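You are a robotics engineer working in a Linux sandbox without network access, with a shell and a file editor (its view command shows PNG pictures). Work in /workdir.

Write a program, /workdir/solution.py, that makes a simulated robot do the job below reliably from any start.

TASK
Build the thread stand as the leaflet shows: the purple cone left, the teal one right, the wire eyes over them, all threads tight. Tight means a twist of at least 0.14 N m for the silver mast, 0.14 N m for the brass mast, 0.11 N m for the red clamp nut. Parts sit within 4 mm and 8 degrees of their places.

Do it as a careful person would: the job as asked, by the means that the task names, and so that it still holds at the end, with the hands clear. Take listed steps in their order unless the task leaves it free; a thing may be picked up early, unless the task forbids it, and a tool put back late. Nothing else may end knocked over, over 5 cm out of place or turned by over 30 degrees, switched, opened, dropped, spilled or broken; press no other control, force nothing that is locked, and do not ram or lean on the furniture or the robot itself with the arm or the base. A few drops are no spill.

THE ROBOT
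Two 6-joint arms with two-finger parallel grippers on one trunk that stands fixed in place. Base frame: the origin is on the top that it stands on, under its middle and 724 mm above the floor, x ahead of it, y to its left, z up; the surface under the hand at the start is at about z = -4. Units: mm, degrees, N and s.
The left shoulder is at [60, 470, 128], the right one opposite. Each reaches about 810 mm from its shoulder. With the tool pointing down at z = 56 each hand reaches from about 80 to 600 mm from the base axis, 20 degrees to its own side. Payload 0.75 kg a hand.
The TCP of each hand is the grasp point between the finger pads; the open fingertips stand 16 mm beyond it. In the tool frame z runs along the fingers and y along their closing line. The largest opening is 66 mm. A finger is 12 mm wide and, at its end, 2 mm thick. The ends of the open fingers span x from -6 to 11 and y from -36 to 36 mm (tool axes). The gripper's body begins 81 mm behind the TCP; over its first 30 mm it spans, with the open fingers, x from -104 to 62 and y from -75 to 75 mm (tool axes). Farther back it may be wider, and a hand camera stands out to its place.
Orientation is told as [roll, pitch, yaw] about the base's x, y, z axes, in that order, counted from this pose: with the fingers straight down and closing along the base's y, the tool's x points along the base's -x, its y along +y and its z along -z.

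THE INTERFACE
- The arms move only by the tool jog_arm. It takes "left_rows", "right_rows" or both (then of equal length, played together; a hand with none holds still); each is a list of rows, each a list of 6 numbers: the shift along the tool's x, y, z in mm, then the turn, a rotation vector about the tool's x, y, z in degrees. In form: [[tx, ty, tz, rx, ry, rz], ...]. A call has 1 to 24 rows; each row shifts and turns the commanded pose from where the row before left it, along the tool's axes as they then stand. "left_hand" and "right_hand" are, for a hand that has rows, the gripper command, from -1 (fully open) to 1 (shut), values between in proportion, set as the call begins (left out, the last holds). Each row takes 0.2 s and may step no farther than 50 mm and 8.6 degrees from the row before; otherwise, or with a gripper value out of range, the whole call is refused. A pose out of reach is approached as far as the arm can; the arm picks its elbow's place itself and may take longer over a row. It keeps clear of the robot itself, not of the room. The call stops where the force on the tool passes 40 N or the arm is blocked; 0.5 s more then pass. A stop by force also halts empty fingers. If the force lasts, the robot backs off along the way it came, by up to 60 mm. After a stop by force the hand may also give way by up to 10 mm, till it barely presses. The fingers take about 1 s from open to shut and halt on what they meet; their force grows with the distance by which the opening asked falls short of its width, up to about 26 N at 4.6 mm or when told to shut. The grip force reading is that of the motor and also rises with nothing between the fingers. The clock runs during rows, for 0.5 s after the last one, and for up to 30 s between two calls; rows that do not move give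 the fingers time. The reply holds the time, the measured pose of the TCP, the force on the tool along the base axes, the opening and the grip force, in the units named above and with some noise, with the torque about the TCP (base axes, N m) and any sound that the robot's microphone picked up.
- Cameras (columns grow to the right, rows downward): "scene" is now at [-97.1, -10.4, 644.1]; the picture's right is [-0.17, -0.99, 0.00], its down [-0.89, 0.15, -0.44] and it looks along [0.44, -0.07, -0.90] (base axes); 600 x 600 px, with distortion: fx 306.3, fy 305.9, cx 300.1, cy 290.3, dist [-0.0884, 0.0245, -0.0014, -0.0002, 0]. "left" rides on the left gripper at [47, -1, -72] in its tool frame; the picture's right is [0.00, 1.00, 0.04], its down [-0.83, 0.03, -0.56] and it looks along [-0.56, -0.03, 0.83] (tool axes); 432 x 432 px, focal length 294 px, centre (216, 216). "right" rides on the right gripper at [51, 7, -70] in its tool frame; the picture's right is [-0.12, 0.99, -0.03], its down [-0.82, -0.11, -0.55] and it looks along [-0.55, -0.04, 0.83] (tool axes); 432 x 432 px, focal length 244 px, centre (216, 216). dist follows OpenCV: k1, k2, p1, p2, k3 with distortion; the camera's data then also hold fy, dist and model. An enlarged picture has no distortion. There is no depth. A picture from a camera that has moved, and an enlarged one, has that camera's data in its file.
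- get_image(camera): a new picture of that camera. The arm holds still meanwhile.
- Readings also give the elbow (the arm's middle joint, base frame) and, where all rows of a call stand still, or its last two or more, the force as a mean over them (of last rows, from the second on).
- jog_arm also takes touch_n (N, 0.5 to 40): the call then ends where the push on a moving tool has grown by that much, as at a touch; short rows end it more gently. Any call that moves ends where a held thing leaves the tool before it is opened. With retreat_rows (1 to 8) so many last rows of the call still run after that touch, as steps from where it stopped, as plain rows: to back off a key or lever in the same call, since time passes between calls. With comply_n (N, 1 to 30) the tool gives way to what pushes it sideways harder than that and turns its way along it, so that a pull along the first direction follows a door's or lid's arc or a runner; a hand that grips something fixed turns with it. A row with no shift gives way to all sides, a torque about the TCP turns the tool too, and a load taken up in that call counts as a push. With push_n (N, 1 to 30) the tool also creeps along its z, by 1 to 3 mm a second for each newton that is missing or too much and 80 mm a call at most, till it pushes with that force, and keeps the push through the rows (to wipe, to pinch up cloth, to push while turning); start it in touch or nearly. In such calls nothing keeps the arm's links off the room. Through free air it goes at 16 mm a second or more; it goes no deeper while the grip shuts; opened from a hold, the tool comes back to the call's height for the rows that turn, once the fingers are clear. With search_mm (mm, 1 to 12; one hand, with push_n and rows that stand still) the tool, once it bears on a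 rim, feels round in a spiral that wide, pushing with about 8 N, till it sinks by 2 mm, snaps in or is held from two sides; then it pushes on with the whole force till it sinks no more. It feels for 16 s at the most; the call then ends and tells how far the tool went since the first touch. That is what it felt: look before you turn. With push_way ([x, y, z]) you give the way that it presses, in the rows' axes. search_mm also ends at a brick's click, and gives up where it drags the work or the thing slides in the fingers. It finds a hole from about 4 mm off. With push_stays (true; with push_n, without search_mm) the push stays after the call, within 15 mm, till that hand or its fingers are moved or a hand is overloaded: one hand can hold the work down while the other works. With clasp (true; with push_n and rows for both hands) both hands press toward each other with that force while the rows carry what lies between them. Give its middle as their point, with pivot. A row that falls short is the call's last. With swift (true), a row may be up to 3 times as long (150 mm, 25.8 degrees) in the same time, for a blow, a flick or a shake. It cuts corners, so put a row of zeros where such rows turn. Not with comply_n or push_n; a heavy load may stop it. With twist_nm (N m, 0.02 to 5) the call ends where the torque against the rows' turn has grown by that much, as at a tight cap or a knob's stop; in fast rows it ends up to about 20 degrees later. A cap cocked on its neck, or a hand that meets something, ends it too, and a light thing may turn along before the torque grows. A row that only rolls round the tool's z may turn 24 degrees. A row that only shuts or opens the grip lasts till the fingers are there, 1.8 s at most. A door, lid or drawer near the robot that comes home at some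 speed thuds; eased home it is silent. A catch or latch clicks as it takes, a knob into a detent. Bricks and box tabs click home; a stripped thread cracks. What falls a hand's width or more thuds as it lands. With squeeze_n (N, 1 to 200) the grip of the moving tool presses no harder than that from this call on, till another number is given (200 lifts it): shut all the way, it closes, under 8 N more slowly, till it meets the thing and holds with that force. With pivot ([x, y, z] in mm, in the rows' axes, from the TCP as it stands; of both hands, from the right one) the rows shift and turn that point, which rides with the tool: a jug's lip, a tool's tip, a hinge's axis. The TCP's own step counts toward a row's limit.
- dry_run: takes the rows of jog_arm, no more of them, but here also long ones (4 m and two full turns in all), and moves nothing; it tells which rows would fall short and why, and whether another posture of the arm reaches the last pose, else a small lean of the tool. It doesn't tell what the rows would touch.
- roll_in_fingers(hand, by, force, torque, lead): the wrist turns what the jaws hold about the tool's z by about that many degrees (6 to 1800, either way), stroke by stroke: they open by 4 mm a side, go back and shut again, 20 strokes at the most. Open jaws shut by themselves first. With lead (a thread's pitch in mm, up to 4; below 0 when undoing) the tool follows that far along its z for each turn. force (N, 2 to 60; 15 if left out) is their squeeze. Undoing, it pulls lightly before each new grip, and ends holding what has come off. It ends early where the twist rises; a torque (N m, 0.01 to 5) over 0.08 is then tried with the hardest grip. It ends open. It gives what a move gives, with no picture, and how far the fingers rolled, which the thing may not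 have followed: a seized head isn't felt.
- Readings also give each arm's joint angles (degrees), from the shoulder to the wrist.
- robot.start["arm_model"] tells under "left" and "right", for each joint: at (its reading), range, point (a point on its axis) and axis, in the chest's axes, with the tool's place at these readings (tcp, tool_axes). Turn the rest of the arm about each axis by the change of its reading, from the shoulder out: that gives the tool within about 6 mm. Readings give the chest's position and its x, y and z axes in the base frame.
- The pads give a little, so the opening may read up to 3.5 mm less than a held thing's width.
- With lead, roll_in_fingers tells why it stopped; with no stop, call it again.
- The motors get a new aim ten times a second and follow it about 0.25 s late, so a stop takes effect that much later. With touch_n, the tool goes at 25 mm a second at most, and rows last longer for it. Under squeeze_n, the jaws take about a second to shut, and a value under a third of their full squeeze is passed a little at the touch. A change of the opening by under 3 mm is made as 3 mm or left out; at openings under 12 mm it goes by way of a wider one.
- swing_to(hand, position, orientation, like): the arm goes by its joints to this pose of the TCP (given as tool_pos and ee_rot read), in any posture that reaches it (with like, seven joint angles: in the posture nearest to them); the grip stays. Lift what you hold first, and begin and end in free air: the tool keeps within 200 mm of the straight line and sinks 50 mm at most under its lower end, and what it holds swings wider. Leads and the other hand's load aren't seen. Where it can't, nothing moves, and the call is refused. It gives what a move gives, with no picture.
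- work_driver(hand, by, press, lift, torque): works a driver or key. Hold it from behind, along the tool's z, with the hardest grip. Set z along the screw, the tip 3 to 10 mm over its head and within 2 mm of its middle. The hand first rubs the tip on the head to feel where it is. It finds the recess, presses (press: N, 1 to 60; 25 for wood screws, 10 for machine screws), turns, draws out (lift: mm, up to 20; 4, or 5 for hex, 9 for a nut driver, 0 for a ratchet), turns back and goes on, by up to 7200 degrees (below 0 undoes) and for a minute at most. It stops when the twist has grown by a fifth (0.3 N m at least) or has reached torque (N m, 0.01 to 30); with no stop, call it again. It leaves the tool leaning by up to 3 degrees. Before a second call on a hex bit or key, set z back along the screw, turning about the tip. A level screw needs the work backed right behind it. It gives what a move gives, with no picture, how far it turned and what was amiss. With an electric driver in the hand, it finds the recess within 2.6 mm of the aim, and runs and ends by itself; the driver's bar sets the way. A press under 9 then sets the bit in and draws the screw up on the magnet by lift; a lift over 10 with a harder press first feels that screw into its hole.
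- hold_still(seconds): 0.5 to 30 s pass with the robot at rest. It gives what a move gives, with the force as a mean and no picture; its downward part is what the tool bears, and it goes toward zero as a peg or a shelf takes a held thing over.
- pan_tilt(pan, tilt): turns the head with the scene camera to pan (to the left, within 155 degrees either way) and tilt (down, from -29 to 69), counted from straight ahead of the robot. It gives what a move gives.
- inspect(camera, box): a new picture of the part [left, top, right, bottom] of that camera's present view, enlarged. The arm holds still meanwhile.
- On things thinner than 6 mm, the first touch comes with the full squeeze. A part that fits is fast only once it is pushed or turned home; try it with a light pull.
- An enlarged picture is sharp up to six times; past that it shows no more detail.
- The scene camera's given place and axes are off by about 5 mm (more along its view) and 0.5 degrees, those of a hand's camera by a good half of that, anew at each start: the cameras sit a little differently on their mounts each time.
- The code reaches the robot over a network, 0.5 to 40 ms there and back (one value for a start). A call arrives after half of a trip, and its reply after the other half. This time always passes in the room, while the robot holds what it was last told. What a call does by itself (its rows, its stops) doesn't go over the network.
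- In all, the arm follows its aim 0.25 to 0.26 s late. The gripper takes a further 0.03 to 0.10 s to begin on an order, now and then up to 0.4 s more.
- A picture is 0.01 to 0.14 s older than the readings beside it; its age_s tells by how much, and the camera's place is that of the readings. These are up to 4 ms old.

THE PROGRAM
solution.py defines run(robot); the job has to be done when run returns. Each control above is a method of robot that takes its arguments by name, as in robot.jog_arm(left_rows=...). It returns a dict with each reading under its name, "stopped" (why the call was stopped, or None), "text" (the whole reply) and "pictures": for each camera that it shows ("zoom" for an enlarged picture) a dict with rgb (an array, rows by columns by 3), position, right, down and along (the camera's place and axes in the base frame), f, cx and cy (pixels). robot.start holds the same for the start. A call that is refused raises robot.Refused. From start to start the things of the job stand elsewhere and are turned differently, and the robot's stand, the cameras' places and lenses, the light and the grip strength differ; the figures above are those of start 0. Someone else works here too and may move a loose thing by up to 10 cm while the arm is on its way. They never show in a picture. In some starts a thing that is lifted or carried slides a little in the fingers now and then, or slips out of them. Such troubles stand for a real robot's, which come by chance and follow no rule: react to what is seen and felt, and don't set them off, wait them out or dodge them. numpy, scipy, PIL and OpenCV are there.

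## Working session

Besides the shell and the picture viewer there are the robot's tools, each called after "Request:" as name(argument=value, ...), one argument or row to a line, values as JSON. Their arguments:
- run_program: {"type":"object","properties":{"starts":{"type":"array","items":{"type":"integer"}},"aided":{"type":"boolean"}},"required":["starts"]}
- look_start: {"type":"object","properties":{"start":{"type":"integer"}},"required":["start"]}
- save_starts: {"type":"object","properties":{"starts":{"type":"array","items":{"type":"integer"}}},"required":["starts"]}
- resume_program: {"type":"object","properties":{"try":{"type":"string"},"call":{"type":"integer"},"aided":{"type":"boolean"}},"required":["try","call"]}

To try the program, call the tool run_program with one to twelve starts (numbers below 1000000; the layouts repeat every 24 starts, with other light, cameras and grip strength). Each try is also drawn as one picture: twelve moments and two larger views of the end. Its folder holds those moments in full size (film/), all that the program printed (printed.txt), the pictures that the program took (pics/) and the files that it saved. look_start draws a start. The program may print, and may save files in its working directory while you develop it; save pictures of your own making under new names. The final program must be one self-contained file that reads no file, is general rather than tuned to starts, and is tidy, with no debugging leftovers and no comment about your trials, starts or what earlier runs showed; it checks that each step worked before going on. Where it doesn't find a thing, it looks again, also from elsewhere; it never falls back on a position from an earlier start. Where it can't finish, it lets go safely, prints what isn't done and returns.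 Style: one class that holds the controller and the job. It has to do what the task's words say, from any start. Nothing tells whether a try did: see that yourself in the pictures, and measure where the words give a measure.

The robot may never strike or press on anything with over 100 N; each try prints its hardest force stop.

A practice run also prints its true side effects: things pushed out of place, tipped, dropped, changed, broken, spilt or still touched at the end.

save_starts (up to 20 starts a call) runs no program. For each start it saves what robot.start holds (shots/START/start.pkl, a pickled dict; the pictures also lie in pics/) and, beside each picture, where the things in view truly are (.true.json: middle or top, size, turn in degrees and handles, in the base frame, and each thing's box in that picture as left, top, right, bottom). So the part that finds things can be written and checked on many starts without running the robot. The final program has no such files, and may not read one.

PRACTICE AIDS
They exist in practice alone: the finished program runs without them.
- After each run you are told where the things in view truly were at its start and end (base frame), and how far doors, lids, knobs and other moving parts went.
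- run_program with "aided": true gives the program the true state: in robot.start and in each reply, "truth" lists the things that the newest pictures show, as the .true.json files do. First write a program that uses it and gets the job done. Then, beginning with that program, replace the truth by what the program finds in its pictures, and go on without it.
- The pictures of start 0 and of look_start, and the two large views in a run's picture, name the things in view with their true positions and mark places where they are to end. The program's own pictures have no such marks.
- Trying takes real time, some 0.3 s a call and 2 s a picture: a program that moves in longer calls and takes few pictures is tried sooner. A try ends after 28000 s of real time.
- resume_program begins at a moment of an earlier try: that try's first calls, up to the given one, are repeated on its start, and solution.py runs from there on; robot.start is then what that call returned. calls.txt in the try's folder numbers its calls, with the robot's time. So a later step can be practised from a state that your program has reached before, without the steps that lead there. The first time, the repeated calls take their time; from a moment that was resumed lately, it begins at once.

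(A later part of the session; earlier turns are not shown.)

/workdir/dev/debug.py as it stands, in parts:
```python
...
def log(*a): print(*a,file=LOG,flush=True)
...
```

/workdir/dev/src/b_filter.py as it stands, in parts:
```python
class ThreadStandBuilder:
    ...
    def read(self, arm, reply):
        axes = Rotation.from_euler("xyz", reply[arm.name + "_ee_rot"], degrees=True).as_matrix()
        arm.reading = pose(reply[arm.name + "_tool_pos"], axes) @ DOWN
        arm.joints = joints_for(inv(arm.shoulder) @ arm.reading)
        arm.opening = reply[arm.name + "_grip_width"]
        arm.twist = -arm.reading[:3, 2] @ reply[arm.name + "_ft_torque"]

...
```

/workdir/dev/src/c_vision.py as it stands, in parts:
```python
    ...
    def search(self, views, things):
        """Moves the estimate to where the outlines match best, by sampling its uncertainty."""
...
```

```bash
cd /workdir; for d in runs/03[3-69]_start*; do [ -f $d/log.txt ] || continue; python3 - $d <<'E'
import re,sys
import numpy as np
d=sys.argv[1]; last=np.array([45.4,0,0]); out=[]; stage=''
for l in open(d+'/log.txt'):
    if l.startswith('=='): stage=l.split('#')[0][3:].strip()
    if 'run_down' in l: stage='run_down'
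    m=re.search(r'STAND (\w+).*foot \[(.*?)\]',l)
    if m:
        v=np.array(m.group(2).split(),float); e=v-last; last=v
        if np.hypot(*e[:2])>1.6 or abs(e[2])>1.5: out.append('%s/%s %.1fmm %.1fdeg'%(m.group(1),stage,np.hypot(*e[:2]),e[2]))
print(d,last,out)
E
done
```

```text
runs/034_start84 [45.9 -0.1 -0. ] []
runs/035_start500 [45.4  0.   0. ] []
runs/035_start501 [45.4  0.   0. ] []
runs/035_start502 [45.4  0.   0. ] []
runs/035_start503 [45.4  0.   0. ] []
runs/035_start504 [45.4  0.   0. ] []
runs/035_start505 [45.4  0.   0. ] []
runs/035_start506 [45.4  0.   0. ] []
runs/035_start507 [45.4  0.   0. ] []
runs/035_start508 [45.4  0.   0. ] []
runs/035_start509 [45.4  0.   0. ] []
runs/035_start510 [45.4  0.   0. ] []
runs/035_start69 [45.4  0.   0. ] []
runs/036_start68 [45.8 -0.8 -0.5] []
runs/039_start102 [ 70.    3.1 -11.7] ['brass/tighten 22.3mm -11.8deg']
runs/039_start105 [46.5 -0.3 -0.3] []
runs/039_start112 [47.1 -0.7 -0.4] []
runs/039_start93 [47.6 -1.8 -0.9] []
```

```bash
cd /workdir; cat > dev/strokes.py <<'E'
import re,sys,glob
import numpy as np
def strokes(pats):
    for p in pats:
        for f in sorted(glob.glob('/workdir/runs/%s*/log.txt'%p)):
            txt=open(f).read()
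            for blk in txt.split('== tighten')[1:]:
                m=re.search(r'\+ tighten (\w+) \w+ (True|False)',blk)
                if not m: continue
                a=re.search(r'\+ arc .* (left|right) tilt (\d+)',blk)
                w=np.array(re.findall(r' w([\d.]+) T(-?\d+) F(\d+)',blk[:m.start()]),float)
                if len(w): yield f.split('/')[-2],m.group(1),m.group(2),a.groups() if a else None,w
if __name__=='__main__':
    S=list(strokes(sys.argv[1:]))
    for kind in ('silver','brass','clamp'):
        for d,k,ok,a,w in S:
            if k==kind: print(d[:3]+'_'+d[9:],k[:3],ok[0],a[0][0]+a[1],len(w),'T',*w[-9:,1].astype(int),'| w',*np.round(10*(w[-6:,0]-w[-6:,0].min())).astype(int),'| free max',int(w[:-7,1].max()) if len(w)>7 else '-')
E
python3 dev/strokes.py 02 03 | cut -c1-110
```

```text
021_25 sil T r28 3 T 14 27 18 | w 0 9 12 | free max -
021_26 sil T r28 3 T 18 30 22 | w 0 4 12 | free max -
021_27 sil T r28 6 T 0 -1 11 22 34 20 | w 12 4 1 0 7 14 | free max -
021_28 sil T r28 3 T 4 -5 45 | w 10 1 0 | free max -
024_27 sil T r28 28 T 4 11 1 17 23 17 29 41 26 | w 0 2 2 1 7 14 | free max 13
024_28 sil T r28 25 T -4 0 14 14 -4 9 23 27 45 | w 14 7 0 0 0 7 | free max 19
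024_30 sil T l28 26 T 5 18 2 -2 6 4 25 25 45 | w 0 0 0 9 9 9 | free max 18
024_39 sil T r28 24 T -6 4 0 2 2 7 22 15 45 | w 0 0 0 0 0 2 | free max 15
028_48 sil T r28 29 T -7 11 -3 5 11 7 14 25 44 | w 1 0 0 0 0 4 | free max 16
028_50 sil T r28 30 T 36 24 37 23 9 -1 32 29 28 | w 15 12 6 0 6 12 | free max 36
028_56 sil T l28 28 T 7 3 19 0 9 17 26 40 27 | w 0 0 0 0 4 12 | free max 7
028_57 sil T r28 32 T 16 1 12 9 11 23 38 34 19 | w 0 0 0 0 8 15 | free max 16
028_58 sil T r28 29 T 6 15 15 25 40 10 8 -3 46 | w 11 12 12 11 2 0 | free max 15
028_67 sil T r28 34 T 13 18 23 16 6 22 36 40 27 | w 14 7 0 0 9 16 | free max 18
029_11 sil T r28 30 T 19 28 31 20 13 7 27 36 31 | w 15 13 8 0 5 12 | free max 28
029_12 sil T r28 31 T 1 7 7 -2 1 11 27 21 42 | w 0 0 0 0 0 3 | free max 11
029_5 sil T r28 31 T 12 6 3 8 12 18 15 30 19 | w 0 0 0 0 10 16 | free max 12
029_7 sil T r28 30 T 7 9 7 6 10 20 26 17 42 | w 7 0 0 0 0 6 | free max 9
031_49 sil T r28 30 T 13 15 20 28 18 8 31 39 30 | w 14 11 6 0 6 14 | free max 15
031_53 sil T r28 25 T 3 0 12 6 10 7 13 24 43 | w 0 0 0 0 9 9 | free max 11
031_55 sil T r28 34 T 17 33 29 23 1 -5 11 34 26 | w 14 13 6 0 6 12 | free max 33
031_59 sil T r28 30 T 18 22 25 39 27 17 3 -13 43 | w 8 14 14 8 0 0 | free max 22
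031_60 sil T r28 21 T -11 -4 6 -1 1 3 19 25 43 | w 0 0 0 0 0 2 | free max 13
031_61 sil T r28 31 T 11 6 6 12 14 18 28 25 21 | w 0 0 0 2 8 13 | free max 14
031_62 sil T r28 32 T 19 40 30 16 6 -9 25 30 29 | w 16 13 3 0 10 16 | free max 40
031_64 sil T r28 31 T 4 12 -3 4 15 19 19 29 17 | w 0 0 0 0 7 14 | free max 12
032_60 sil T r28 27 T 8 0 12 4 12 23 24 33 42 | w 0 0 0 0 0 8 | free max 8
032_65 sil T l28 30 T 21 21 8 9 16 24 40 36 26 | w 9 0 0 3 11 17 | free max 21
032_66 sil T l28 42 T -5 -2 3 5 12 20 34 22 23 | w 0 0 0 3 11 14 | free max 8
032_68 sil T r28 33 T -3 11 0 0 1 1 7 21 43 | w 0 0 0 0 0 0 | free max 13
032_70 sil T r28 31 T 9 15 12 11 11 18 27 31 24 | w 0 0 0 0 7 14 | free max 15
032_71 sil T r28 31 T -6 -6 -4 11 10 21 25 36 30 | w 0 0 0 0 6 12 | free max 18
032_84 sil T r28 18 T -2 5 5 0 2 12 17 34 32 | w 1 0 0 1 6 13 | free max 9
039_102 sil T l28 29 T 0 -1 5 2 25 20 16 39 30 | w 0 0 0 0 5 13 | free max 9
039_105 sil T r28 30 T 12 1 4 -7 16 13 17 24 44 | w 0 0 0 0 0 5 | free max 12
039_112 sil T r28 36 T 5 2 -4 0 12 12 14 39 24 | w 0 0 0 0 4 13 | free max 14
039_93 sil T r28 35 T 2 10 -11 -4 8 5 14 31 23 | w 1 0 0 0 3 12 | free max 10
021_25 bra T r28 4 T 16 29 27 13 | w 0 3 9 12 | free max -
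021_26 bra T r28 6 T 0 14 18 35 27 24 | w 8 0 0 0 8 12 | free max -
021_27 bra T r28 10 T 24 16 9 1 13 21 33 28 20 | w 8 1 0 6 11 13 | free max 24
021_28 bra T r28 6 T 8 20 13 -4 16 48 | w 15 15 11 2 0 0 | free max -
024_27 bra T r28 32 T -2 -2 1 1 16 14 24 32 21 | w 0 0 0 0 7 14 | free max 13
024_28 bra T r28 31 T 0 15 38 41 32 22 9 -4 51 | w 9 15 15 11 4 0 | free max 15
024_30 bra T l28 33 T 22 19 27 23 7 1 -2 36 25 | w 15 15 9 0 3 12 | free max 22
024_39 bra T r28 30 T 13 20 7 7 13 15 21 31 21 | w 6 0 0 0 6 13 | free max 20
026_27 bra T r28 2 T 33 28 | w 0 7 | free max -
026_27 bra T r28 2 T 37 32 | w 0 7 | free max -
028_48 bra T r28 34 T 1 -2 4 4 15 13 22 31 30 | w 0 0 0 0 9 15 | free max 17
028_50 bra T r28 38 T 1 6 8 15 14 10 -10 -14 45 | w 15 15 15 9 0 3 | free max 16
028_56 bra T l28 39 T -1 4 -6 -2 6 10 17 28 24 | w 0 0 0 0 4 12 | free max 15
028_57 bra T r28 39 T 11 15 3 -11 -3 18 17 31 26 | w 9 1 0 0 6 14 | free max 15
028_58 bra T r28 32 T 0 5 3 0 -3 2 8 17 44 | w 0 0 0 0 0 0 | free max 9
028_67 bra T r28 29 T 4 9 1 10 7 25 27 26 47 | w 0 0 0 0 0 7 | free max 9
029_11 bra T r28 35 T 5 3 8 6 12 22 21 38 23 | w 0 0 0 0 7 12 | free max 12
029_12 bra T r28 33 T 6 6 13 31 19 5 11 27 44 | w 17 17 14 0 0 3 | free max 13
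029_5 bra T r28 32 T 11 6 13 11 20 23 38 33 21 | w 0 0 0 2 10 15 | free max 13
031_49 bra T r28 24 T 5 7 9 11 14 17 14 32 50 | w 0 0 0 0 0 3 | free max 21
031_53 bra T r28 31 T 0 -1 5 4 12 12 17 34 30 | w 0 0 0 0 3 12 | free max 10
031_55 bra T r28 33 T -8 9 2 1 10 15 36 40 29 | w 0 0 0 0 9 14 | free max 11
031_59 bra T r28 28 T 5 5 1 -1 11 15 19 20 47 | w 0 0 0 0 0 5 | free max 16
031_60 bra T r28 40 T 7 3 -1 9 10 17 26 38 28 | w 0 0 0 0 6 13 | free max 17
031_61 bra T r28 42 T 0 8 -1 6 9 18 18 31 25 | w 0 0 0 0 8 14 | free max 15
031_62 bra T r28 35 T -2 6 -7 2 9 13 17 38 24 | w 0 0 0 0 6 16 | free max 10
031_64 bra T r28 51 T -6 14 22 19 8 -3 11 21 24 | w 7 14 7 0 3 14 | free max 19
032_60 bra T r28 34 T 10 4 9 11 17 19 24 28 24 | w 0 0 0 0 7 15 | free max 15
032_65 bra T l28 36 T 2 -1 6 8 12 17 41 30 21 | w 0 0 0 3 11 14 | free max 15
032_66 bra T l28 36 T 10 10 -1 0 17 19 33 27 15 | w 0 0 0 3 10 14 | free max 13
032_68 bra T r28 27 T 9 5 12 18 6 13 22 26 45 | w 0 0 0 0 0 4 | free max 14
032_70 bra T r28 32 T 20 17 24 28 25 13 0 0 43 | w 14 17 14 10 0 4 | free max 20
032_71 bra T r28 36 T 3 9 14 20 14 6 -5 1 45 | w 13 16 13 6 0 0 | free max 17
032_84 bra T r28 42 T 3 6 4 -7 17 17 19 29 24 | w 5 0 0 0 8 15 | free max 14
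036_68 bra T r28 35 T -5 -6 -3 1 12 24 38 31 26 | w 0 0 0 4 11 19 | free max 10
039_102 bra F l28 36 T 35 33 29 2 9 20 3 5 7 | w 215 199 196 0 0 0 | free max 35
039_102 bra T l28 1 T 52 | w 0 | free max -
039_105 bra T r28 33 T -3 -1 -5 0 5 22 28 41 33 | w 0 0 0 0 6 13 | free max 14
039_112 bra T r28 33 T 12 14 0 2 2 9 21 19 44 | w 0 0 0 0 0 2 | free max 14
039_93 bra T r28 28 T 2 -5 13 20 20 25 41 30 23 | w 0 0 0 0 11 15 | free max 3
020_0 cla T r10 32 T 5 15 18 16 4 8 13 3 6 | w 67 59 49 45 21 0 | free max 20
020_0 cla T r10 16 T 4 4 8 20 18 11 -2 5 8 | w 7 11 10 3 2 0 | free max 18
020_0 cla T r10 11 T 7 18 25 17 13 13 17 3 -5 | w 243 243 232 227 154 0 | free max 18
020_0 cla T r20 12 T 25 23 13 7 16 -6 3 12 -5 | w 227 227 206 187 166 0 | free max 30
020_0 cla T r20 28 T 0 15 49 40 31 9 19 28 -2 | w 238 242 235 226 224 0 | free max 37
021_26 cla T r10 48 T 7 9 5 11 3 5 19 22 19 | w 0 0 0 0 3 7 | free max 12
024_28 cla T r20 21 T 4 6 2 4 6 14 25 29 28 | w 0 0 0 0 2 8 | free max 11
024_30 cla T l20 29 T 6 11 5 4 8 20 27 24 20 | w 3 0 0 0 3 9 | free max 11
024_39 cla T r10 23 T 3 17 21 18 -2 3 23 27 23 | w 17 8 0 0 5 10 | free max 17
025_27 cla T r10 18 T 15 2 8 16 24 28 27 27 28 | w 2 0 2 2 2 6 | free max 15
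025_27 cla T r20 15 T 8 14 19 25 26 26 27 27 23 | w 0 0 0 2 4 10 | free max 14
025_27 cla T r20 14 T 13 17 15 7 1 18 22 23 21 | w 9 2 0 0 4 7 | free max 17
027_27 cla T r20 19 T 15 11 3 17 24 30 22 23 28 | w 0 0 0 1 2 8 | free max 20
027_27 cla T r20 19 T 9 7 5 3 10 21 26 30 26 | w 0 0 2 2 3 7 | free max 9
028_48 cla T r10 30 T 11 12 22 15 -3 9 22 23 22 | w 16 7 1 0 3 8 | free max 13
028_50 cla T r10 20 T 7 5 7 11 9 10 16 29 35 | w 0 0 0 0 0 2 | free max 8
028_56 cla T l10 41 T 9 6 7 7 8 17 28 26 29 | w 0 0 0 0 4 8 | free max 14
028_57 cla T r20 46 T 9 3 7 1 9 19 23 26 26 | w 0 0 0 2 3 10 | free max 15
028_58 cla T r10 29 T 28 27 27 6 14 3 9 32 23 | w 3 14 9 0 0 7 | free max 28
028_67 cla T r20 22 T 11 3 8 10 18 21 23 30 25 | w 0 0 0 0 2 11 | free max 11
031_49 cla T r30 36 T 4 2 2 3 10 21 25 29 23 | w 3 0 0 3 5 11 | free max 18
031_53 cla T r10 23 T 8 5 6 12 12 17 28 25 25 | w 0 0 0 0 3 7 | free max 12
031_55 cla T r10 11 T 8 6 2 8 5 13 23 25 21 | w 0 0 0 0 5 6 | free max 10
031_59 cla T r10 29 T 21 18 26 15 14 8 6 26 28 | w 14 14 9 0 0 9 | free max 21
031_60 cla T r20 16 T 0 4 10 7 12 -9 20 27 24 | w 0 0 6 0 2 8 | free max 10
031_60 cla T r20 5 T 10 5 23 20 24 | w 13 0 0 4 6 | free max -
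031_61 cla T r10 39 T 13 12 13 16 -4 8 24 27 27 | w 17 11 1 0 1 6 | free max 13
031_62 cla T r10 63 T 12 9 6 6 10 4 20 27 28 | w 0 0 0 0 0 6 | free max 14
031_64 cla T r10 13 T 8 6 3 7 5 21 28 23 26 | w 0 0 0 0 3 6 | free max 9
032_60 cla T r20 30 T 0 10 6 11 8 14 16 27 27 | w 0 0 0 0 2 8 | free max 14
032_65 cla T l20 16 T 4 6 1 6 1 7 20 25 23 | w 0 0 0 0 0 6 | free max 6
032_66 cla F l10 28 T 12 20 3 11 21 23 14 5 4 | w 27 27 25 23 9 0 | free max 20
032_66 cla T l20 2 T 28 22 | w 0 7 | free max -
032_68 cla T r20 30 T 9 15 19 6 7 17 18 23 28 | w 15 4 0 0 4 7 | free max 15
032_70 cla T r20 47 T 7 10 14 13 -11 7 25 31 24 | w 14 4 0 0 0 7 | free max 11
032_71 cla T r10 33 T 7 7 10 18 11 1 0 20 33 | w 15 18 9 3 0 3 | free max 11
032_84 cla T r20 42 T 7 10 6 11 23 20 26 29 25 | w 0 0 2 2 2 10 | free max 11
034_84 cla T r20 42 T 3 6 12 6 9 9 24 27 26 | w 0 0 2 2 2 8 | free max 15
039_102 cla T l30 39 T 4 18 15 7 3 11 25 26 26 | w 15 9 0 0 3 9 | free max 18
039_105 cla T r20 29 T 15 21 15 9 14 24 31 25 28 | w 6 1 0 0 5 9 | free max 21
039_112 cla T r10 27 T 0 11 6 3 9 7 22 26 32 | w 0 0 6 6 7 14 | free max 12
039_93 cla T r0 25 T 5 10 10 7 3 16 20 23 34 | w 15 6 0 0 0 6 | free max 11
```

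View /workdir/start0/pics/000_scene.png

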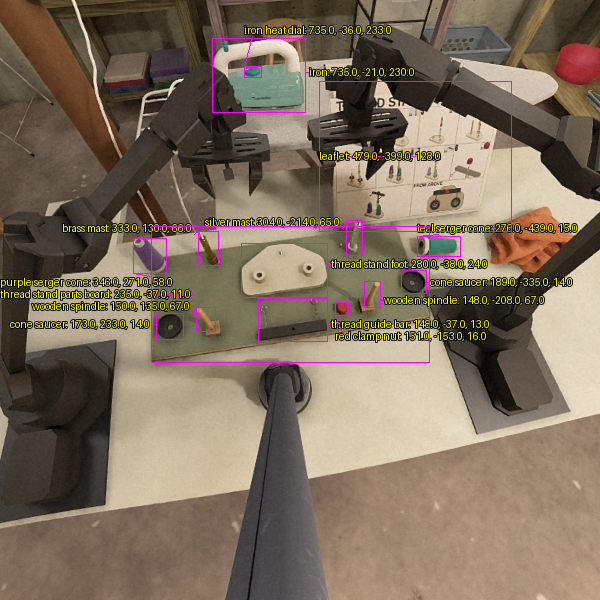

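```bash
cd /workdir; awk '/== guide bar/{f=1} /== clamp nut/{f=0} f' runs/039_start105/log.txt | grep -v " look " | cut -c1-150 | head -70
```

```text
== guide bar #889 t=956 cpu=129
+ plan guide bar right tilt 24 cost 11.2
    guide bar at [-195.9   -7.  -178.2] tilt [-1.  -0.7] yaw -177.8 in hand [-4.4 -0.  18.9] [23.7  0.3] F [ 0.7  3.7 -2.8]
    guide bar at [-0.9 -3.5 37.2] tilt [ 0.  -0.1] yaw -0.5 in hand [-4.3 -0.  19. ] [23.7  0.3] F [-4.2 -5.5 -3.9]
  settle [11.9  5.5  3.   1.6  0.8  1.   1.   1. ]
    guide bar at [-0.3  0.4 26.7] tilt [-0.3 -0.1] yaw 0.1 in hand [-4.2  0.  19. ] [23.7  0.2] F [1.  1.  0.9]
    guide bar at [ 0.1  1.1 19.5] tilt [-0.2 -0.4] yaw -0.1 in hand [-4.3  0.  18.8] [23.6  0.1] F [2.8 5.3 2.4]
+ #940 STAND brass mast at [ 0.   0.1 -0.2] tilt [ 0.  -0.1] foot [46.2 -0.2 -0.3] 85%
  settle [1.5 1.  1.  3.1 2.9 2.3 3.1 1.1 2.  1.5 1.5 3.  1.5]
    guide bar at [-1.2  0.5 27.1] tilt [ 0.1 -0.2] yaw 0.0 in hand [-4.2  0.  18.9] [23.6 -0. ] F [0.1 1.8 1. ]
  settle [1.7 1.2 2.2 1.4 1.5 1.5 1.7 1.9 1.2 1.3]
    guide bar at [-0.5  0.7 27.1] tilt [ 0.2 -0.1] yaw -0.1 in hand [-4.3 -0.  19. ] [23.6  0. ] F [-0.5  0.  -2.3]
    guide bar at [-0.6  2.2 23.2] tilt [-0.1 -1.4] yaw -0.2 in hand [-4.3 -0.  19.1] [23.6 -0.1] F [2.5 4.8 6.8]
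+ #978 STAND brass mast at [ 0.1  0.1 -0.2] tilt [-0.  -0.1] foot [46.2 -0.2 -0.3] 86%
  settle [3.9 2.  2.2 2.5 2.7 2.7 2.8 2.3 2.  1.9 2.  2.  1.7]
    guide bar at [-0.  -1.4 27.3] tilt [0.2 0.2] yaw 0.1 in hand [-4.3 -0.  19. ] [23.6 -0.1] F [4.5 5.7 2.7]
    guide bar at [ 0.8 -0.4 25.8] tilt [ 0.1 -0.1] yaw -0.0 in hand [-4.3 -0.  19. ] [23.6 -0.1] F [2.4 2.3 0. ]
    guide bar at [ 1.6  1.1 23.2] tilt [-0.2 -0.9] yaw -0.4 in hand [-4.3 -0.1 19.1] [23.7 -0. ] F [2.  1.4 6.7]
+ #1016 STAND brass mast at [ 0.1  0.1 -0.2] tilt [-0.  -0.1] foot [46.2 -0.1 -0.3] 85%
  settle [3.1 2.6 2.3 1.8 2.4 3.4 3.  3.  3.1 3.1 2.9 1.1]
    guide bar at [ 0.9  0.5 25.4] tilt [ 0.1 -0.4] yaw -0.2 in hand [-4.2 -0.  19. ] [23.6 -0.1] F [4.1 5.5 1.9]
    guide bar at [ 0.9  1.5 22.6] tilt [-0.1 -1.1] yaw -0.5 in hand [-4.4 -0.1 19.1] [23.7  0.1] F [ 1.2  1.1 11.2]
+ #1041 STAND brass mast at [ 0.1  0.1 -0.2] tilt [-0. -0.] foot [46.3 -0.1 -0.3] 87%
  settle [10.9 10.2 10.6  4.7  2.5  2.4  3.1  3.4  3.3  1.6  1.5  1.6  3.2  2.3  2.2  2.1  2.3]
    guide bar at [ 0.1 -1.9 25.2] tilt [0.2 0.1] yaw -0.1 in hand [-4.3 -0.1 19. ] [23.6  0.1] F [-1.9 -3.2 -3.3]
  settle [2.1 2.7 2.7 2.7 3.  2.9 2.8 2.8 2.8 2.9 3.7 3.6 3.7 2.8 2.8 2.9 2.3]
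    guide bar at [-0.  -2.2 25.8] tilt [0.1 0.3] yaw -0.2 in hand [-4.3 -0.  19.1] [23.6  0.1] F [-1.4 -3.8 -2.2]
  settle [2.2 2.5 2.4 2.4 2.3 2.3 2.1 2.1 2.1 2.1 2.3 2.3 1.9]
    guide bar at [-0.4 -0.7 27.5] tilt [ 0.3 -0.3] yaw -0.3 in hand [-4.3 -0.  19.1] [23.6  0. ] F [-3.5 -4.6 -3.7]
  settle [1.7 1.4 2.5 2.3 2.4 2.4 2.7 2.6 2.6 3.2 2.6 2.9 5.2 5.1 5.  4.9 4.9]
    guide bar at [ 1.7 -0.1 30.1] tilt [-0.1 -0.6] yaw -0.5 in hand [-4.3 -0.  19. ] [23.6  0. ] F [3.4 4.  1.7]
    guide bar at [ 3.2  0.4 23.3] tilt [-0.6 -1. ] yaw -0.4 in hand [-4.2  0.1 18.8] [23.6 -0.2] F [2.9 4.7 5.2]
+ #1124 STAND brass mast at [ 0.1  0.1 -0.2] tilt [-0.  -0.1] foot [46.2 -0.  -0.3] 86%
  settle [3.8 3.8 3.8 3.6 3.8 4.  3.4 3.4 3.4 3.4 3.4 3.4 3.2 4.4 2.9 2.6 2.7]
    guide bar at [ 1.7 -2.5 24.5] tilt [0.5 0.1] yaw -0.3 in hand [-4.2  0.  18.9] [23.6 -0.2] F [-1.3 -1.3 -3.2]
  settle [2.6 2.2 2.2 2.1 2.1 2.4 2.9 3.  2.7 2.7 2.8 2.8 2.8 2.8 2.8 3.6 3.3]
    guide bar at [ 3.  -1.7 23.4] tilt [0.5 0.1] yaw -0.4 in hand [-4.2  0.  18.9] [23.6 -0.1] F [1.5 2.5 0.8]
  settle [3.5 3.6 3.4 3.6 3.9 3.9 4.5 4.5 4.6 4.6 4.6 4.6 4.5 3.6 3.1 3.  3. ]
    guide bar at [ 3.4 -1.9 25.5] tilt [ 0.1 -0.2] yaw -0.5 in hand [-4.2  0.  19. ] [23.6 -0.1] F [0.8 0.  0.1]
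  settle [2.9 3.7 3.7 4.  4.1 4.4 4.3 4.2 4.1 4.4 3.8 3.4 3.5 3.7 2.7 2.8 3.1]
    guide bar at [ 3.7 -1.2 25.8] tilt [ 0.1 -0.3] yaw -0.7 in hand [-4.2  0.  19. ] [23.6 -0.1] F [2.1 2.9 2. ]
    guide bar at [ 4.2 -0.4 23.3] tilt [-0.2 -1.3] yaw -0.7 in hand [-4.2  0.  19.1] [23.6 -0.2] F [1.8 2.6 7. ]
+ #1211 STAND brass mast at [ 0.1  0.1 -0.1] tilt [-0.  -0.1] foot [46.3 -0.  -0.3] 86%
!! #1211 the guide bar does not go on ['mount', 'insert']
== guide bar #1211 t=1213 cpu=158
    guide bar at [ 7.8  0.7 47.8] tilt [1.2 0.6] yaw -0.6 in hand [-4.2  0.  19. ] [23.6 -0.1] F [-4.5 -6.3 -4.2]
    guide bar at [ 6.8 -2.3 27.8] tilt [1.3 1.1] yaw -0.8 in hand [-4.3  0.  19. ] [23.6 -0. ] F [4.9 6.1 2.5]
    guide bar at [ 0.3 -0.1 25.5] tilt [ 0.1 -0.2] yaw -0.2 in hand [-4.2  0.  19. ] [23.6 -0.1] F [ 0.1 -0.7 -3.1]
    guide bar at [ 0.8  0.9 13.7] tilt [ 0.1 -0. ] yaw -0.4 in hand [-4.2  0.  19.1] [23.6 -0.2] F [3.8 6.1 3.4]

+ #1243 STAND guide bar at [-0.8  0.7  0.3] tilt [-0.1 -0. ] yaw -0.2 foot [46.3 -0.2 -0.3] 85%
```

```bash
cd /workdir; awk '/== clamp nut/{f=1} f&&/== screw/{exit} f' runs/039_start112/log.txt | grep -v " look " | cut -c1-150 | head -50
```

```text
== clamp nut #1148 t=1098 cpu=150
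+ plan clamp nut right tilt 12 cost 8.0
    clamp nut at [-176.7  134.5 -188.4] tilt [-1.7  0.8] in hand [ 0.9 -0.2 18.4] [-12.2   0. ] F [-0.7  0.1 -2.5]
    clamp nut at [ 4.4 -0.4 26.5] tilt [-0.5 -1.7] in hand [ 0.8 -0.2 18.2] [-10.9  -0.2] F [-4.1 -7.2 -4.5]
  settle [13.   5.8  5.7  4.2  3.5  2.6  2.5  2.5  2.1  1.2]
    clamp nut at [-0.1 -0.4 15. ] tilt [0.4 0.1] in hand [ 0.8 -0.2 18.1] [-10.9  -0.3] F [-0.2 -0.9 -2.2]
    clamp nut at [ 0.1 -0.2  7.8] tilt [-0.   0.1] in hand [ 0.9 -0.3 18.1] [-11.2  -0.3] F [2.9 7.4 3.1]
+ #1206 STAND brass mast at [ 0.  -0.  -0.3] tilt [-0. -0.] foot [46.9 -0.1 -0.3] 87%
  settle [2.2 2.4 2.4 2.4 2.4 1.9 1.7 2.9 2.5 2.2 2.4 2.4 2.6 2.4 3.  2. ]
    clamp nut at [ 0.4 -0.6 12.3] tilt [ 0.  -0.1] in hand [ 0.9 -0.2 18.1] [-11.   -0.3] F [-1.9 -2.9 -4.3]
!  #1234 track clamp nut 71->76% [-0.1 -0.   0.   0.3  0.2 -1.9]
    clamp nut at [-0.6  0.3 14.1] tilt [-0.2 -0.2] in hand [ 0.8 -0.1 18.2] [-10.5  -0.2] F [-2.5 -5.3 -3.7]
    clamp nut at [ 3.  -1.3 12. ] tilt [-0.9 -0.7] in hand [ 0.9 -0.2 18.2] [-10.8  -0.1] F [1.7 3.8 1.5]
+ #1245 STAND brass mast at [ 0.  -0.  -0.3] tilt [-0. -0.] foot [47.  -0.3 -0.3] 86%
    clamp nut at [ 0.9 -0.1 14.3] tilt [-0.2  0.1] in hand [ 1.  -0.2 18. ] [-10.8  -0.1] F [1.7 4.8 0.3]
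  settle [0.9 1.2 1.6 1.6 1.7 1.7 2.7 3.1 1.9 2.9 2.9 1. ]
!  #1271 track clamp nut 71->77% [-0.   0.1  0.   0.1  0.1 -1.9]
    clamp nut at [ 0.5  0.3 13.4] tilt [-0.2 -0.2] in hand [ 0.8 -0.2 18.2] [-10.5  -0.1] F [ 0.2  0.1 -1.4]
  settle [1.2 4.6 5.2 3.4 1.8 2.1 3.8 1.9 2.5 2.2 1.8 1.8 1.7 1.4]
    clamp nut at [ 0.7 -1.3 14.7] tilt [-0.1  0.2] in hand [ 0.9 -0.2 18.1] [-10.7  -0.1] F [2.2 2.5 1. ]
  settle [1.2 1.5 1.4 2.2 1.7 2.  3.7 2.3 1.8 1.7 1.7 1.8 2.  1.9 1.4]
    clamp nut at [ 0.9 -0.4 15.2] tilt [-0.1 -0.1] in hand [ 1.  -0.2 18. ] [-10.7  -0.1] F [1.5 6.2 1.1]
    clamp nut at [ 0.9  0.5 10.7] tilt [-0.7 -0.7] in hand [ 0.9 -0.2 18. ] [-10.8  -0.1] F [3.4 6.3 5. ]
+ #1315 STAND brass mast at [ 0.  -0.  -0.3] tilt [-0.1 -0. ] foot [47.  -0.3 -0.3] 89%
    clamp nut at [ 0.9  0.2 14.1] tilt [-0.1  0.2] in hand [ 1.  -0.2 18. ] [-10.9  -0.1] F [-2.4 -6.3 -4. ]
    clamp nut at [ 0.1 -0.1  7.8] tilt [-0.3  0.5] in hand [ 1.1 -0.2 17.9] [-11.7  -0.2] F [1.9 5.5 4.2]

+ #1339 STAND clamp nut at [ 0.  -0.1  7.8] tilt [-0.2  0. ] foot [46.9 -0.4 -0.3] 77%
```

```bash
cd /workdir; python3 - <<'E'
import re,glob
import numpy as np
for name in ('clamp nut','silver mast','brass mast','guide bar','spindle'):
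    print('#####',name)
    ok=[];bad=[]
    for f in sorted(glob.glob('runs/0[23]*/log.txt')):
        L=open(f).read().split('\n'); last=None; tag=f[5:8]+'_'+f.split('/')[1][9:]
        for l in L:
            m=re.match(r'    %s at \[(.*?)\]'%name,l)
            if m: last=np.array(m.group(1).split(),float); continue
            m=re.match(r'\+ #\d+ (?:STAND (.*?) at \[(.*?)\]|FOOT)',l)
            if m and last is not None:
                if m.group(1)==name: ok.append((last[2],np.hypot(*last[:2]),float(m.group(2).split()[2]),tag))
                else: bad.append((last[2],np.hypot(*last[:2]),tag))
            if m or l.startswith('=='): last=None
    print('on  (pushed z/r -> rest):',' '.join('%.1f/%.1f>%.1f'%o[:3]+('(%s)'%o[3] if name=='clamp nut' else '') for o in sorted(ok)[-(50 if name=='clamp nut' else 14):]), 'n',len(ok))
    print('off (z/r):',' '.join('%.1f/%.1f(%s)'%o for o in sorted(bad)))
E
```

```text
##### clamp nut
on  (pushed z/r -> rest): 5.4/0.4>5.5(039_102) 5.7/0.3>5.9(028_58) 5.7/0.6>5.7(024_30) 5.8/0.2>5.8(021_26) 5.8/0.2>6.0(021_28) 6.0/0.2>6.1(032_84) 6.1/0.2>6.3(024_28) 6.2/0.1>6.3(031_59) 6.2/0.1>6.3(031_60) 6.3/0.2>6.3(032_65) 6.3/0.3>6.4(032_71) 6.3/0.3>6.5(028_48) 6.4/0.1>6.5(028_50) 6.4/0.5>6.3(028_57) 6.5/0.1>6.7(039_105) 6.5/0.1>6.8(031_61) 6.5/0.4>6.6(028_56) 6.5/0.4>6.8(039_93) 6.6/0.2>6.7(031_62) 6.7/0.1>6.8(031_55) 6.7/0.4>7.0(029_5) 6.9/0.3>7.1(031_53) 7.0/0.2>7.2(024_39) 7.0/0.4>7.3(028_67) 7.1/0.1>7.4(032_66) 7.1/0.3>7.3(024_27) 7.2/0.4>6.3(032_68) 7.3/0.8>6.2(032_60) 7.4/0.1>7.5(031_49) 7.5/0.1>7.6(032_70) 7.7/0.8>7.8(031_64) 7.8/0.1>7.8(039_112) n 32
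off (z/r): 7.8/0.2(031_64) 7.8/0.2(039_112) 7.9/0.4(032_65) 8.1/0.5(031_53) 8.6/0.7(031_55) 9.6/0.9(032_71) 10.0/0.9(032_84) 10.1/0.9(032_60) 10.3/1.2(028_58) 10.4/0.6(039_105) 10.4/1.4(028_58) 10.6/1.1(031_60) 10.6/1.6(031_59) 10.7/1.0(039_112) 10.8/1.2(032_65) 10.8/1.4(032_68) 10.9/1.3(032_65) 11.1/1.6(032_65) 11.4/1.8(031_60) 11.8/1.7(032_68) 12.0/2.3(031_60) 12.0/2.6(032_65) 12.0/3.3(039_112)
##### silver mast
on  (pushed z/r -> rest): 4.3/0.3>2.9 4.6/0.3>3.3 4.7/0.3>3.5 5.0/0.2>4.1 5.1/0.3>3.4 5.3/0.4>3.2 5.6/0.4>4.2 5.8/0.3>3.6 5.8/0.5>3.3 5.9/0.2>3.1 6.0/0.8>3.1 6.1/0.7>3.8 6.9/0.3>3.2 6.9/0.7>3.8 n 37
off (z/r): 11.5/1.0(031_64) 11.6/1.1(028_50) 11.8/1.3(032_70)
##### brass mast
on  (pushed z/r -> rest): 4.8/0.1>3.1 4.9/0.5>3.6 5.0/0.3>3.2 5.3/0.4>3.6 5.4/0.4>3.7 5.5/0.8>3.4 5.6/0.8>3.2 5.8/0.7>3.3 5.9/0.3>3.3 6.0/0.6>2.8 6.5/0.8>4.0 6.9/0.7>3.6 7.3/0.6>4.2 7.3/0.8>2.9 n 37
off (z/r): 8.8/0.6(024_30) 9.1/0.4(032_65) 9.4/0.1(032_65) 10.3/0.8(021_26) 10.8/0.5(024_27) 10.8/0.9(021_28) 11.3/0.7(032_60) 11.3/0.9(028_48) 11.5/1.0(024_28) 11.7/1.2(039_105) 11.7/1.3(032_66) 11.8/1.5(032_84) 11.9/1.4(029_5) 12.1/1.6(036_68) 12.4/1.9(039_105)
##### guide bar
on  (pushed z/r -> rest): 16.0/1.0>0.3 16.2/1.3>0.3 16.3/1.2>0.3 16.7/0.7>0.2 16.7/1.0>0.3 16.9/0.8>0.2 17.2/1.2>0.2 17.3/0.4>0.3 17.3/0.9>0.2 17.3/1.1>0.3 17.6/1.2>0.1 18.4/1.2>0.2 18.6/1.5>0.3 18.8/0.7>0.2 n 36
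off (z/r): 19.5/1.1(039_105) 20.1/0.8(031_53) 22.6/1.7(039_105) 22.9/2.5(032_65) 23.0/1.5(032_71) 23.2/1.9(039_105) 23.2/2.3(039_105) 23.3/2.0(028_67) 23.3/3.2(039_105) 23.3/4.2(039_105) 23.4/1.6(031_55)
##### spindle
on  (pushed z/r -> rest): 11.7/0.5>-0.0 11.7/0.6>0.2 11.9/0.6>0.2 12.0/0.4>0.3 12.0/0.5>0.3 12.0/0.5>0.1 12.1/0.5>-0.0 12.1/0.6>0.1 12.2/0.4>0.2 12.5/0.4>0.4 12.8/0.3>-0.1 12.9/0.3>0.2 13.1/0.4>0.0 13.5/0.3>0.1 n 73
off (z/r): 12.2/6.0(024_27) 15.9/0.6(031_53) 15.9/0.8(029_12) 15.9/0.9(031_60) 16.0/0.9(039_112) 16.1/0.4(032_60) 16.1/0.5(021_26) 16.1/0.7(031_62) 16.1/1.0(039_112) 16.2/0.7(031_59) 16.2/0.7(031_53) 16.2/0.8(039_112) 16.3/0.7(031_59) 16.4/0.9(031_55) 16.4/0.9(021_25) 16.4/1.3(021_28) 16.5/0.5(028_58) 16.6/0.9(032_66) 16.6/1.6(039_112) 16.7/0.9(021_28) 16.8/1.7(031_49) 16.8/1.9(029_11) 16.9/1.1(028_58) 17.0/1.9(039_112) 17.7/2.7(039_112) 18.4/4.1(028_57) 18.6/3.8(031_64) 18.7/3.4(024_27) 31.1/3.3(036_68)
```

```bash
cd /workdir; cp -r dev/src dev/src_v2; cat dev/ed.py; grep -n "entry - 4\|\.thread" dev/src/*.py; sed -n '/def look/,/def track/p' dev/src/*.py | head -60; grep -n "twist" dev/src/b_filter.py dev/src/c_vision.py
python3 - <<'E'
from PIL import Image, ImageDraw
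ns=[1221,1252,1273,1310,1330,1404,1428,1448]
W=Image.new('RGB',(4*380,4*380))
for i,n in enumerate(ns):
    for k in (0,1):
        im=Image.open('/workdir/runs/038_start105/pics/%d_zoom.png'%(n+k)).convert('RGB'); s=im.size[0]
        im=im.crop((s//4,s//4,3*s//4,3*s//4)).resize((380,380),Image.LANCZOS); ImageDraw.Draw(im).text((4,4),str(n+k),fill='cyan')
        W.paste(im,(i%4*380,(i//4*2+k)*380))
W.save('/tmp/z.png')
E
```

```text
def sub(f,a,b,n=1):
    f=F(f); s=open(f).read(); assert s.count(a)>=1,(f,a); assert n==0 or s.count(a)==n,(f,a,s.count(a)); open(f,'w').write(s.replace(a,b))
def cut(f,a,b,new):
    f=F(f); s=open(f).read(); i=s.index(a); j=s.index(b,i) if b else len(s); open(f,'w').write(s[:i]+new+s[j:])
def F(f):
    import glob
    return glob.glob('/workdir/dev/src/%s_*.py'%f)[0] if len(f)==1 else f
dev/src/e_job.py:160:            if self.sits(part, fit.entry - 4):
dev/src/e_job.py:385:            and (part.tight or not SEATS[part.kind].thread)
dev/src/e_job.py:408:        if not self.sits(part, fit.entry - 4):
dev/src/e_job.py:420:            if part.tight or not self.sits(part, fit.thread + 2.5):
dev/src/e_job.py:437:        thread = SEATS[part.kind].thread
dev/src/e_job.py:487:            self.suppose(part, self.seat(part) @ shift(z=SEATS[part.kind].thread),
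    def look(self, things, centre, radius, cameras, wide=()):
        """Updates the filter from enlarged pictures of a place, and from some whole pictures."""
        views = [self.view(camera) for camera in wide]
        views += [self.view(camera, centre, radius) for camera in cameras]
        self.search(views, things)
        self.fit(views, things)
        return views

    def track(self, views, thing, sigma, about=SAME):
dev/src/b_filter.py:56:        arm.twist = -arm.reading[:3, 2] @ reply[arm.name + "_ft_torque"]
dev/src/b_filter.py:105:        """The world pose of a tool, camera or thing, and its twists by each state variable."""
dev/src/c_vision.py:65:        """Brings outlines into their cameras' frames, with their twists by the state."""
dev/src/c_vision.py:80:            twists = (outline.slopes @ root).T[:, None]
dev/src/c_vision.py:81:            outline.moves = twists[..., :3] + np.cross(twists[..., 3:], outline.local)
dev/src/c_vision.py:82:            outline.turns = np.cross(twists[..., 3:], outline.along)
```

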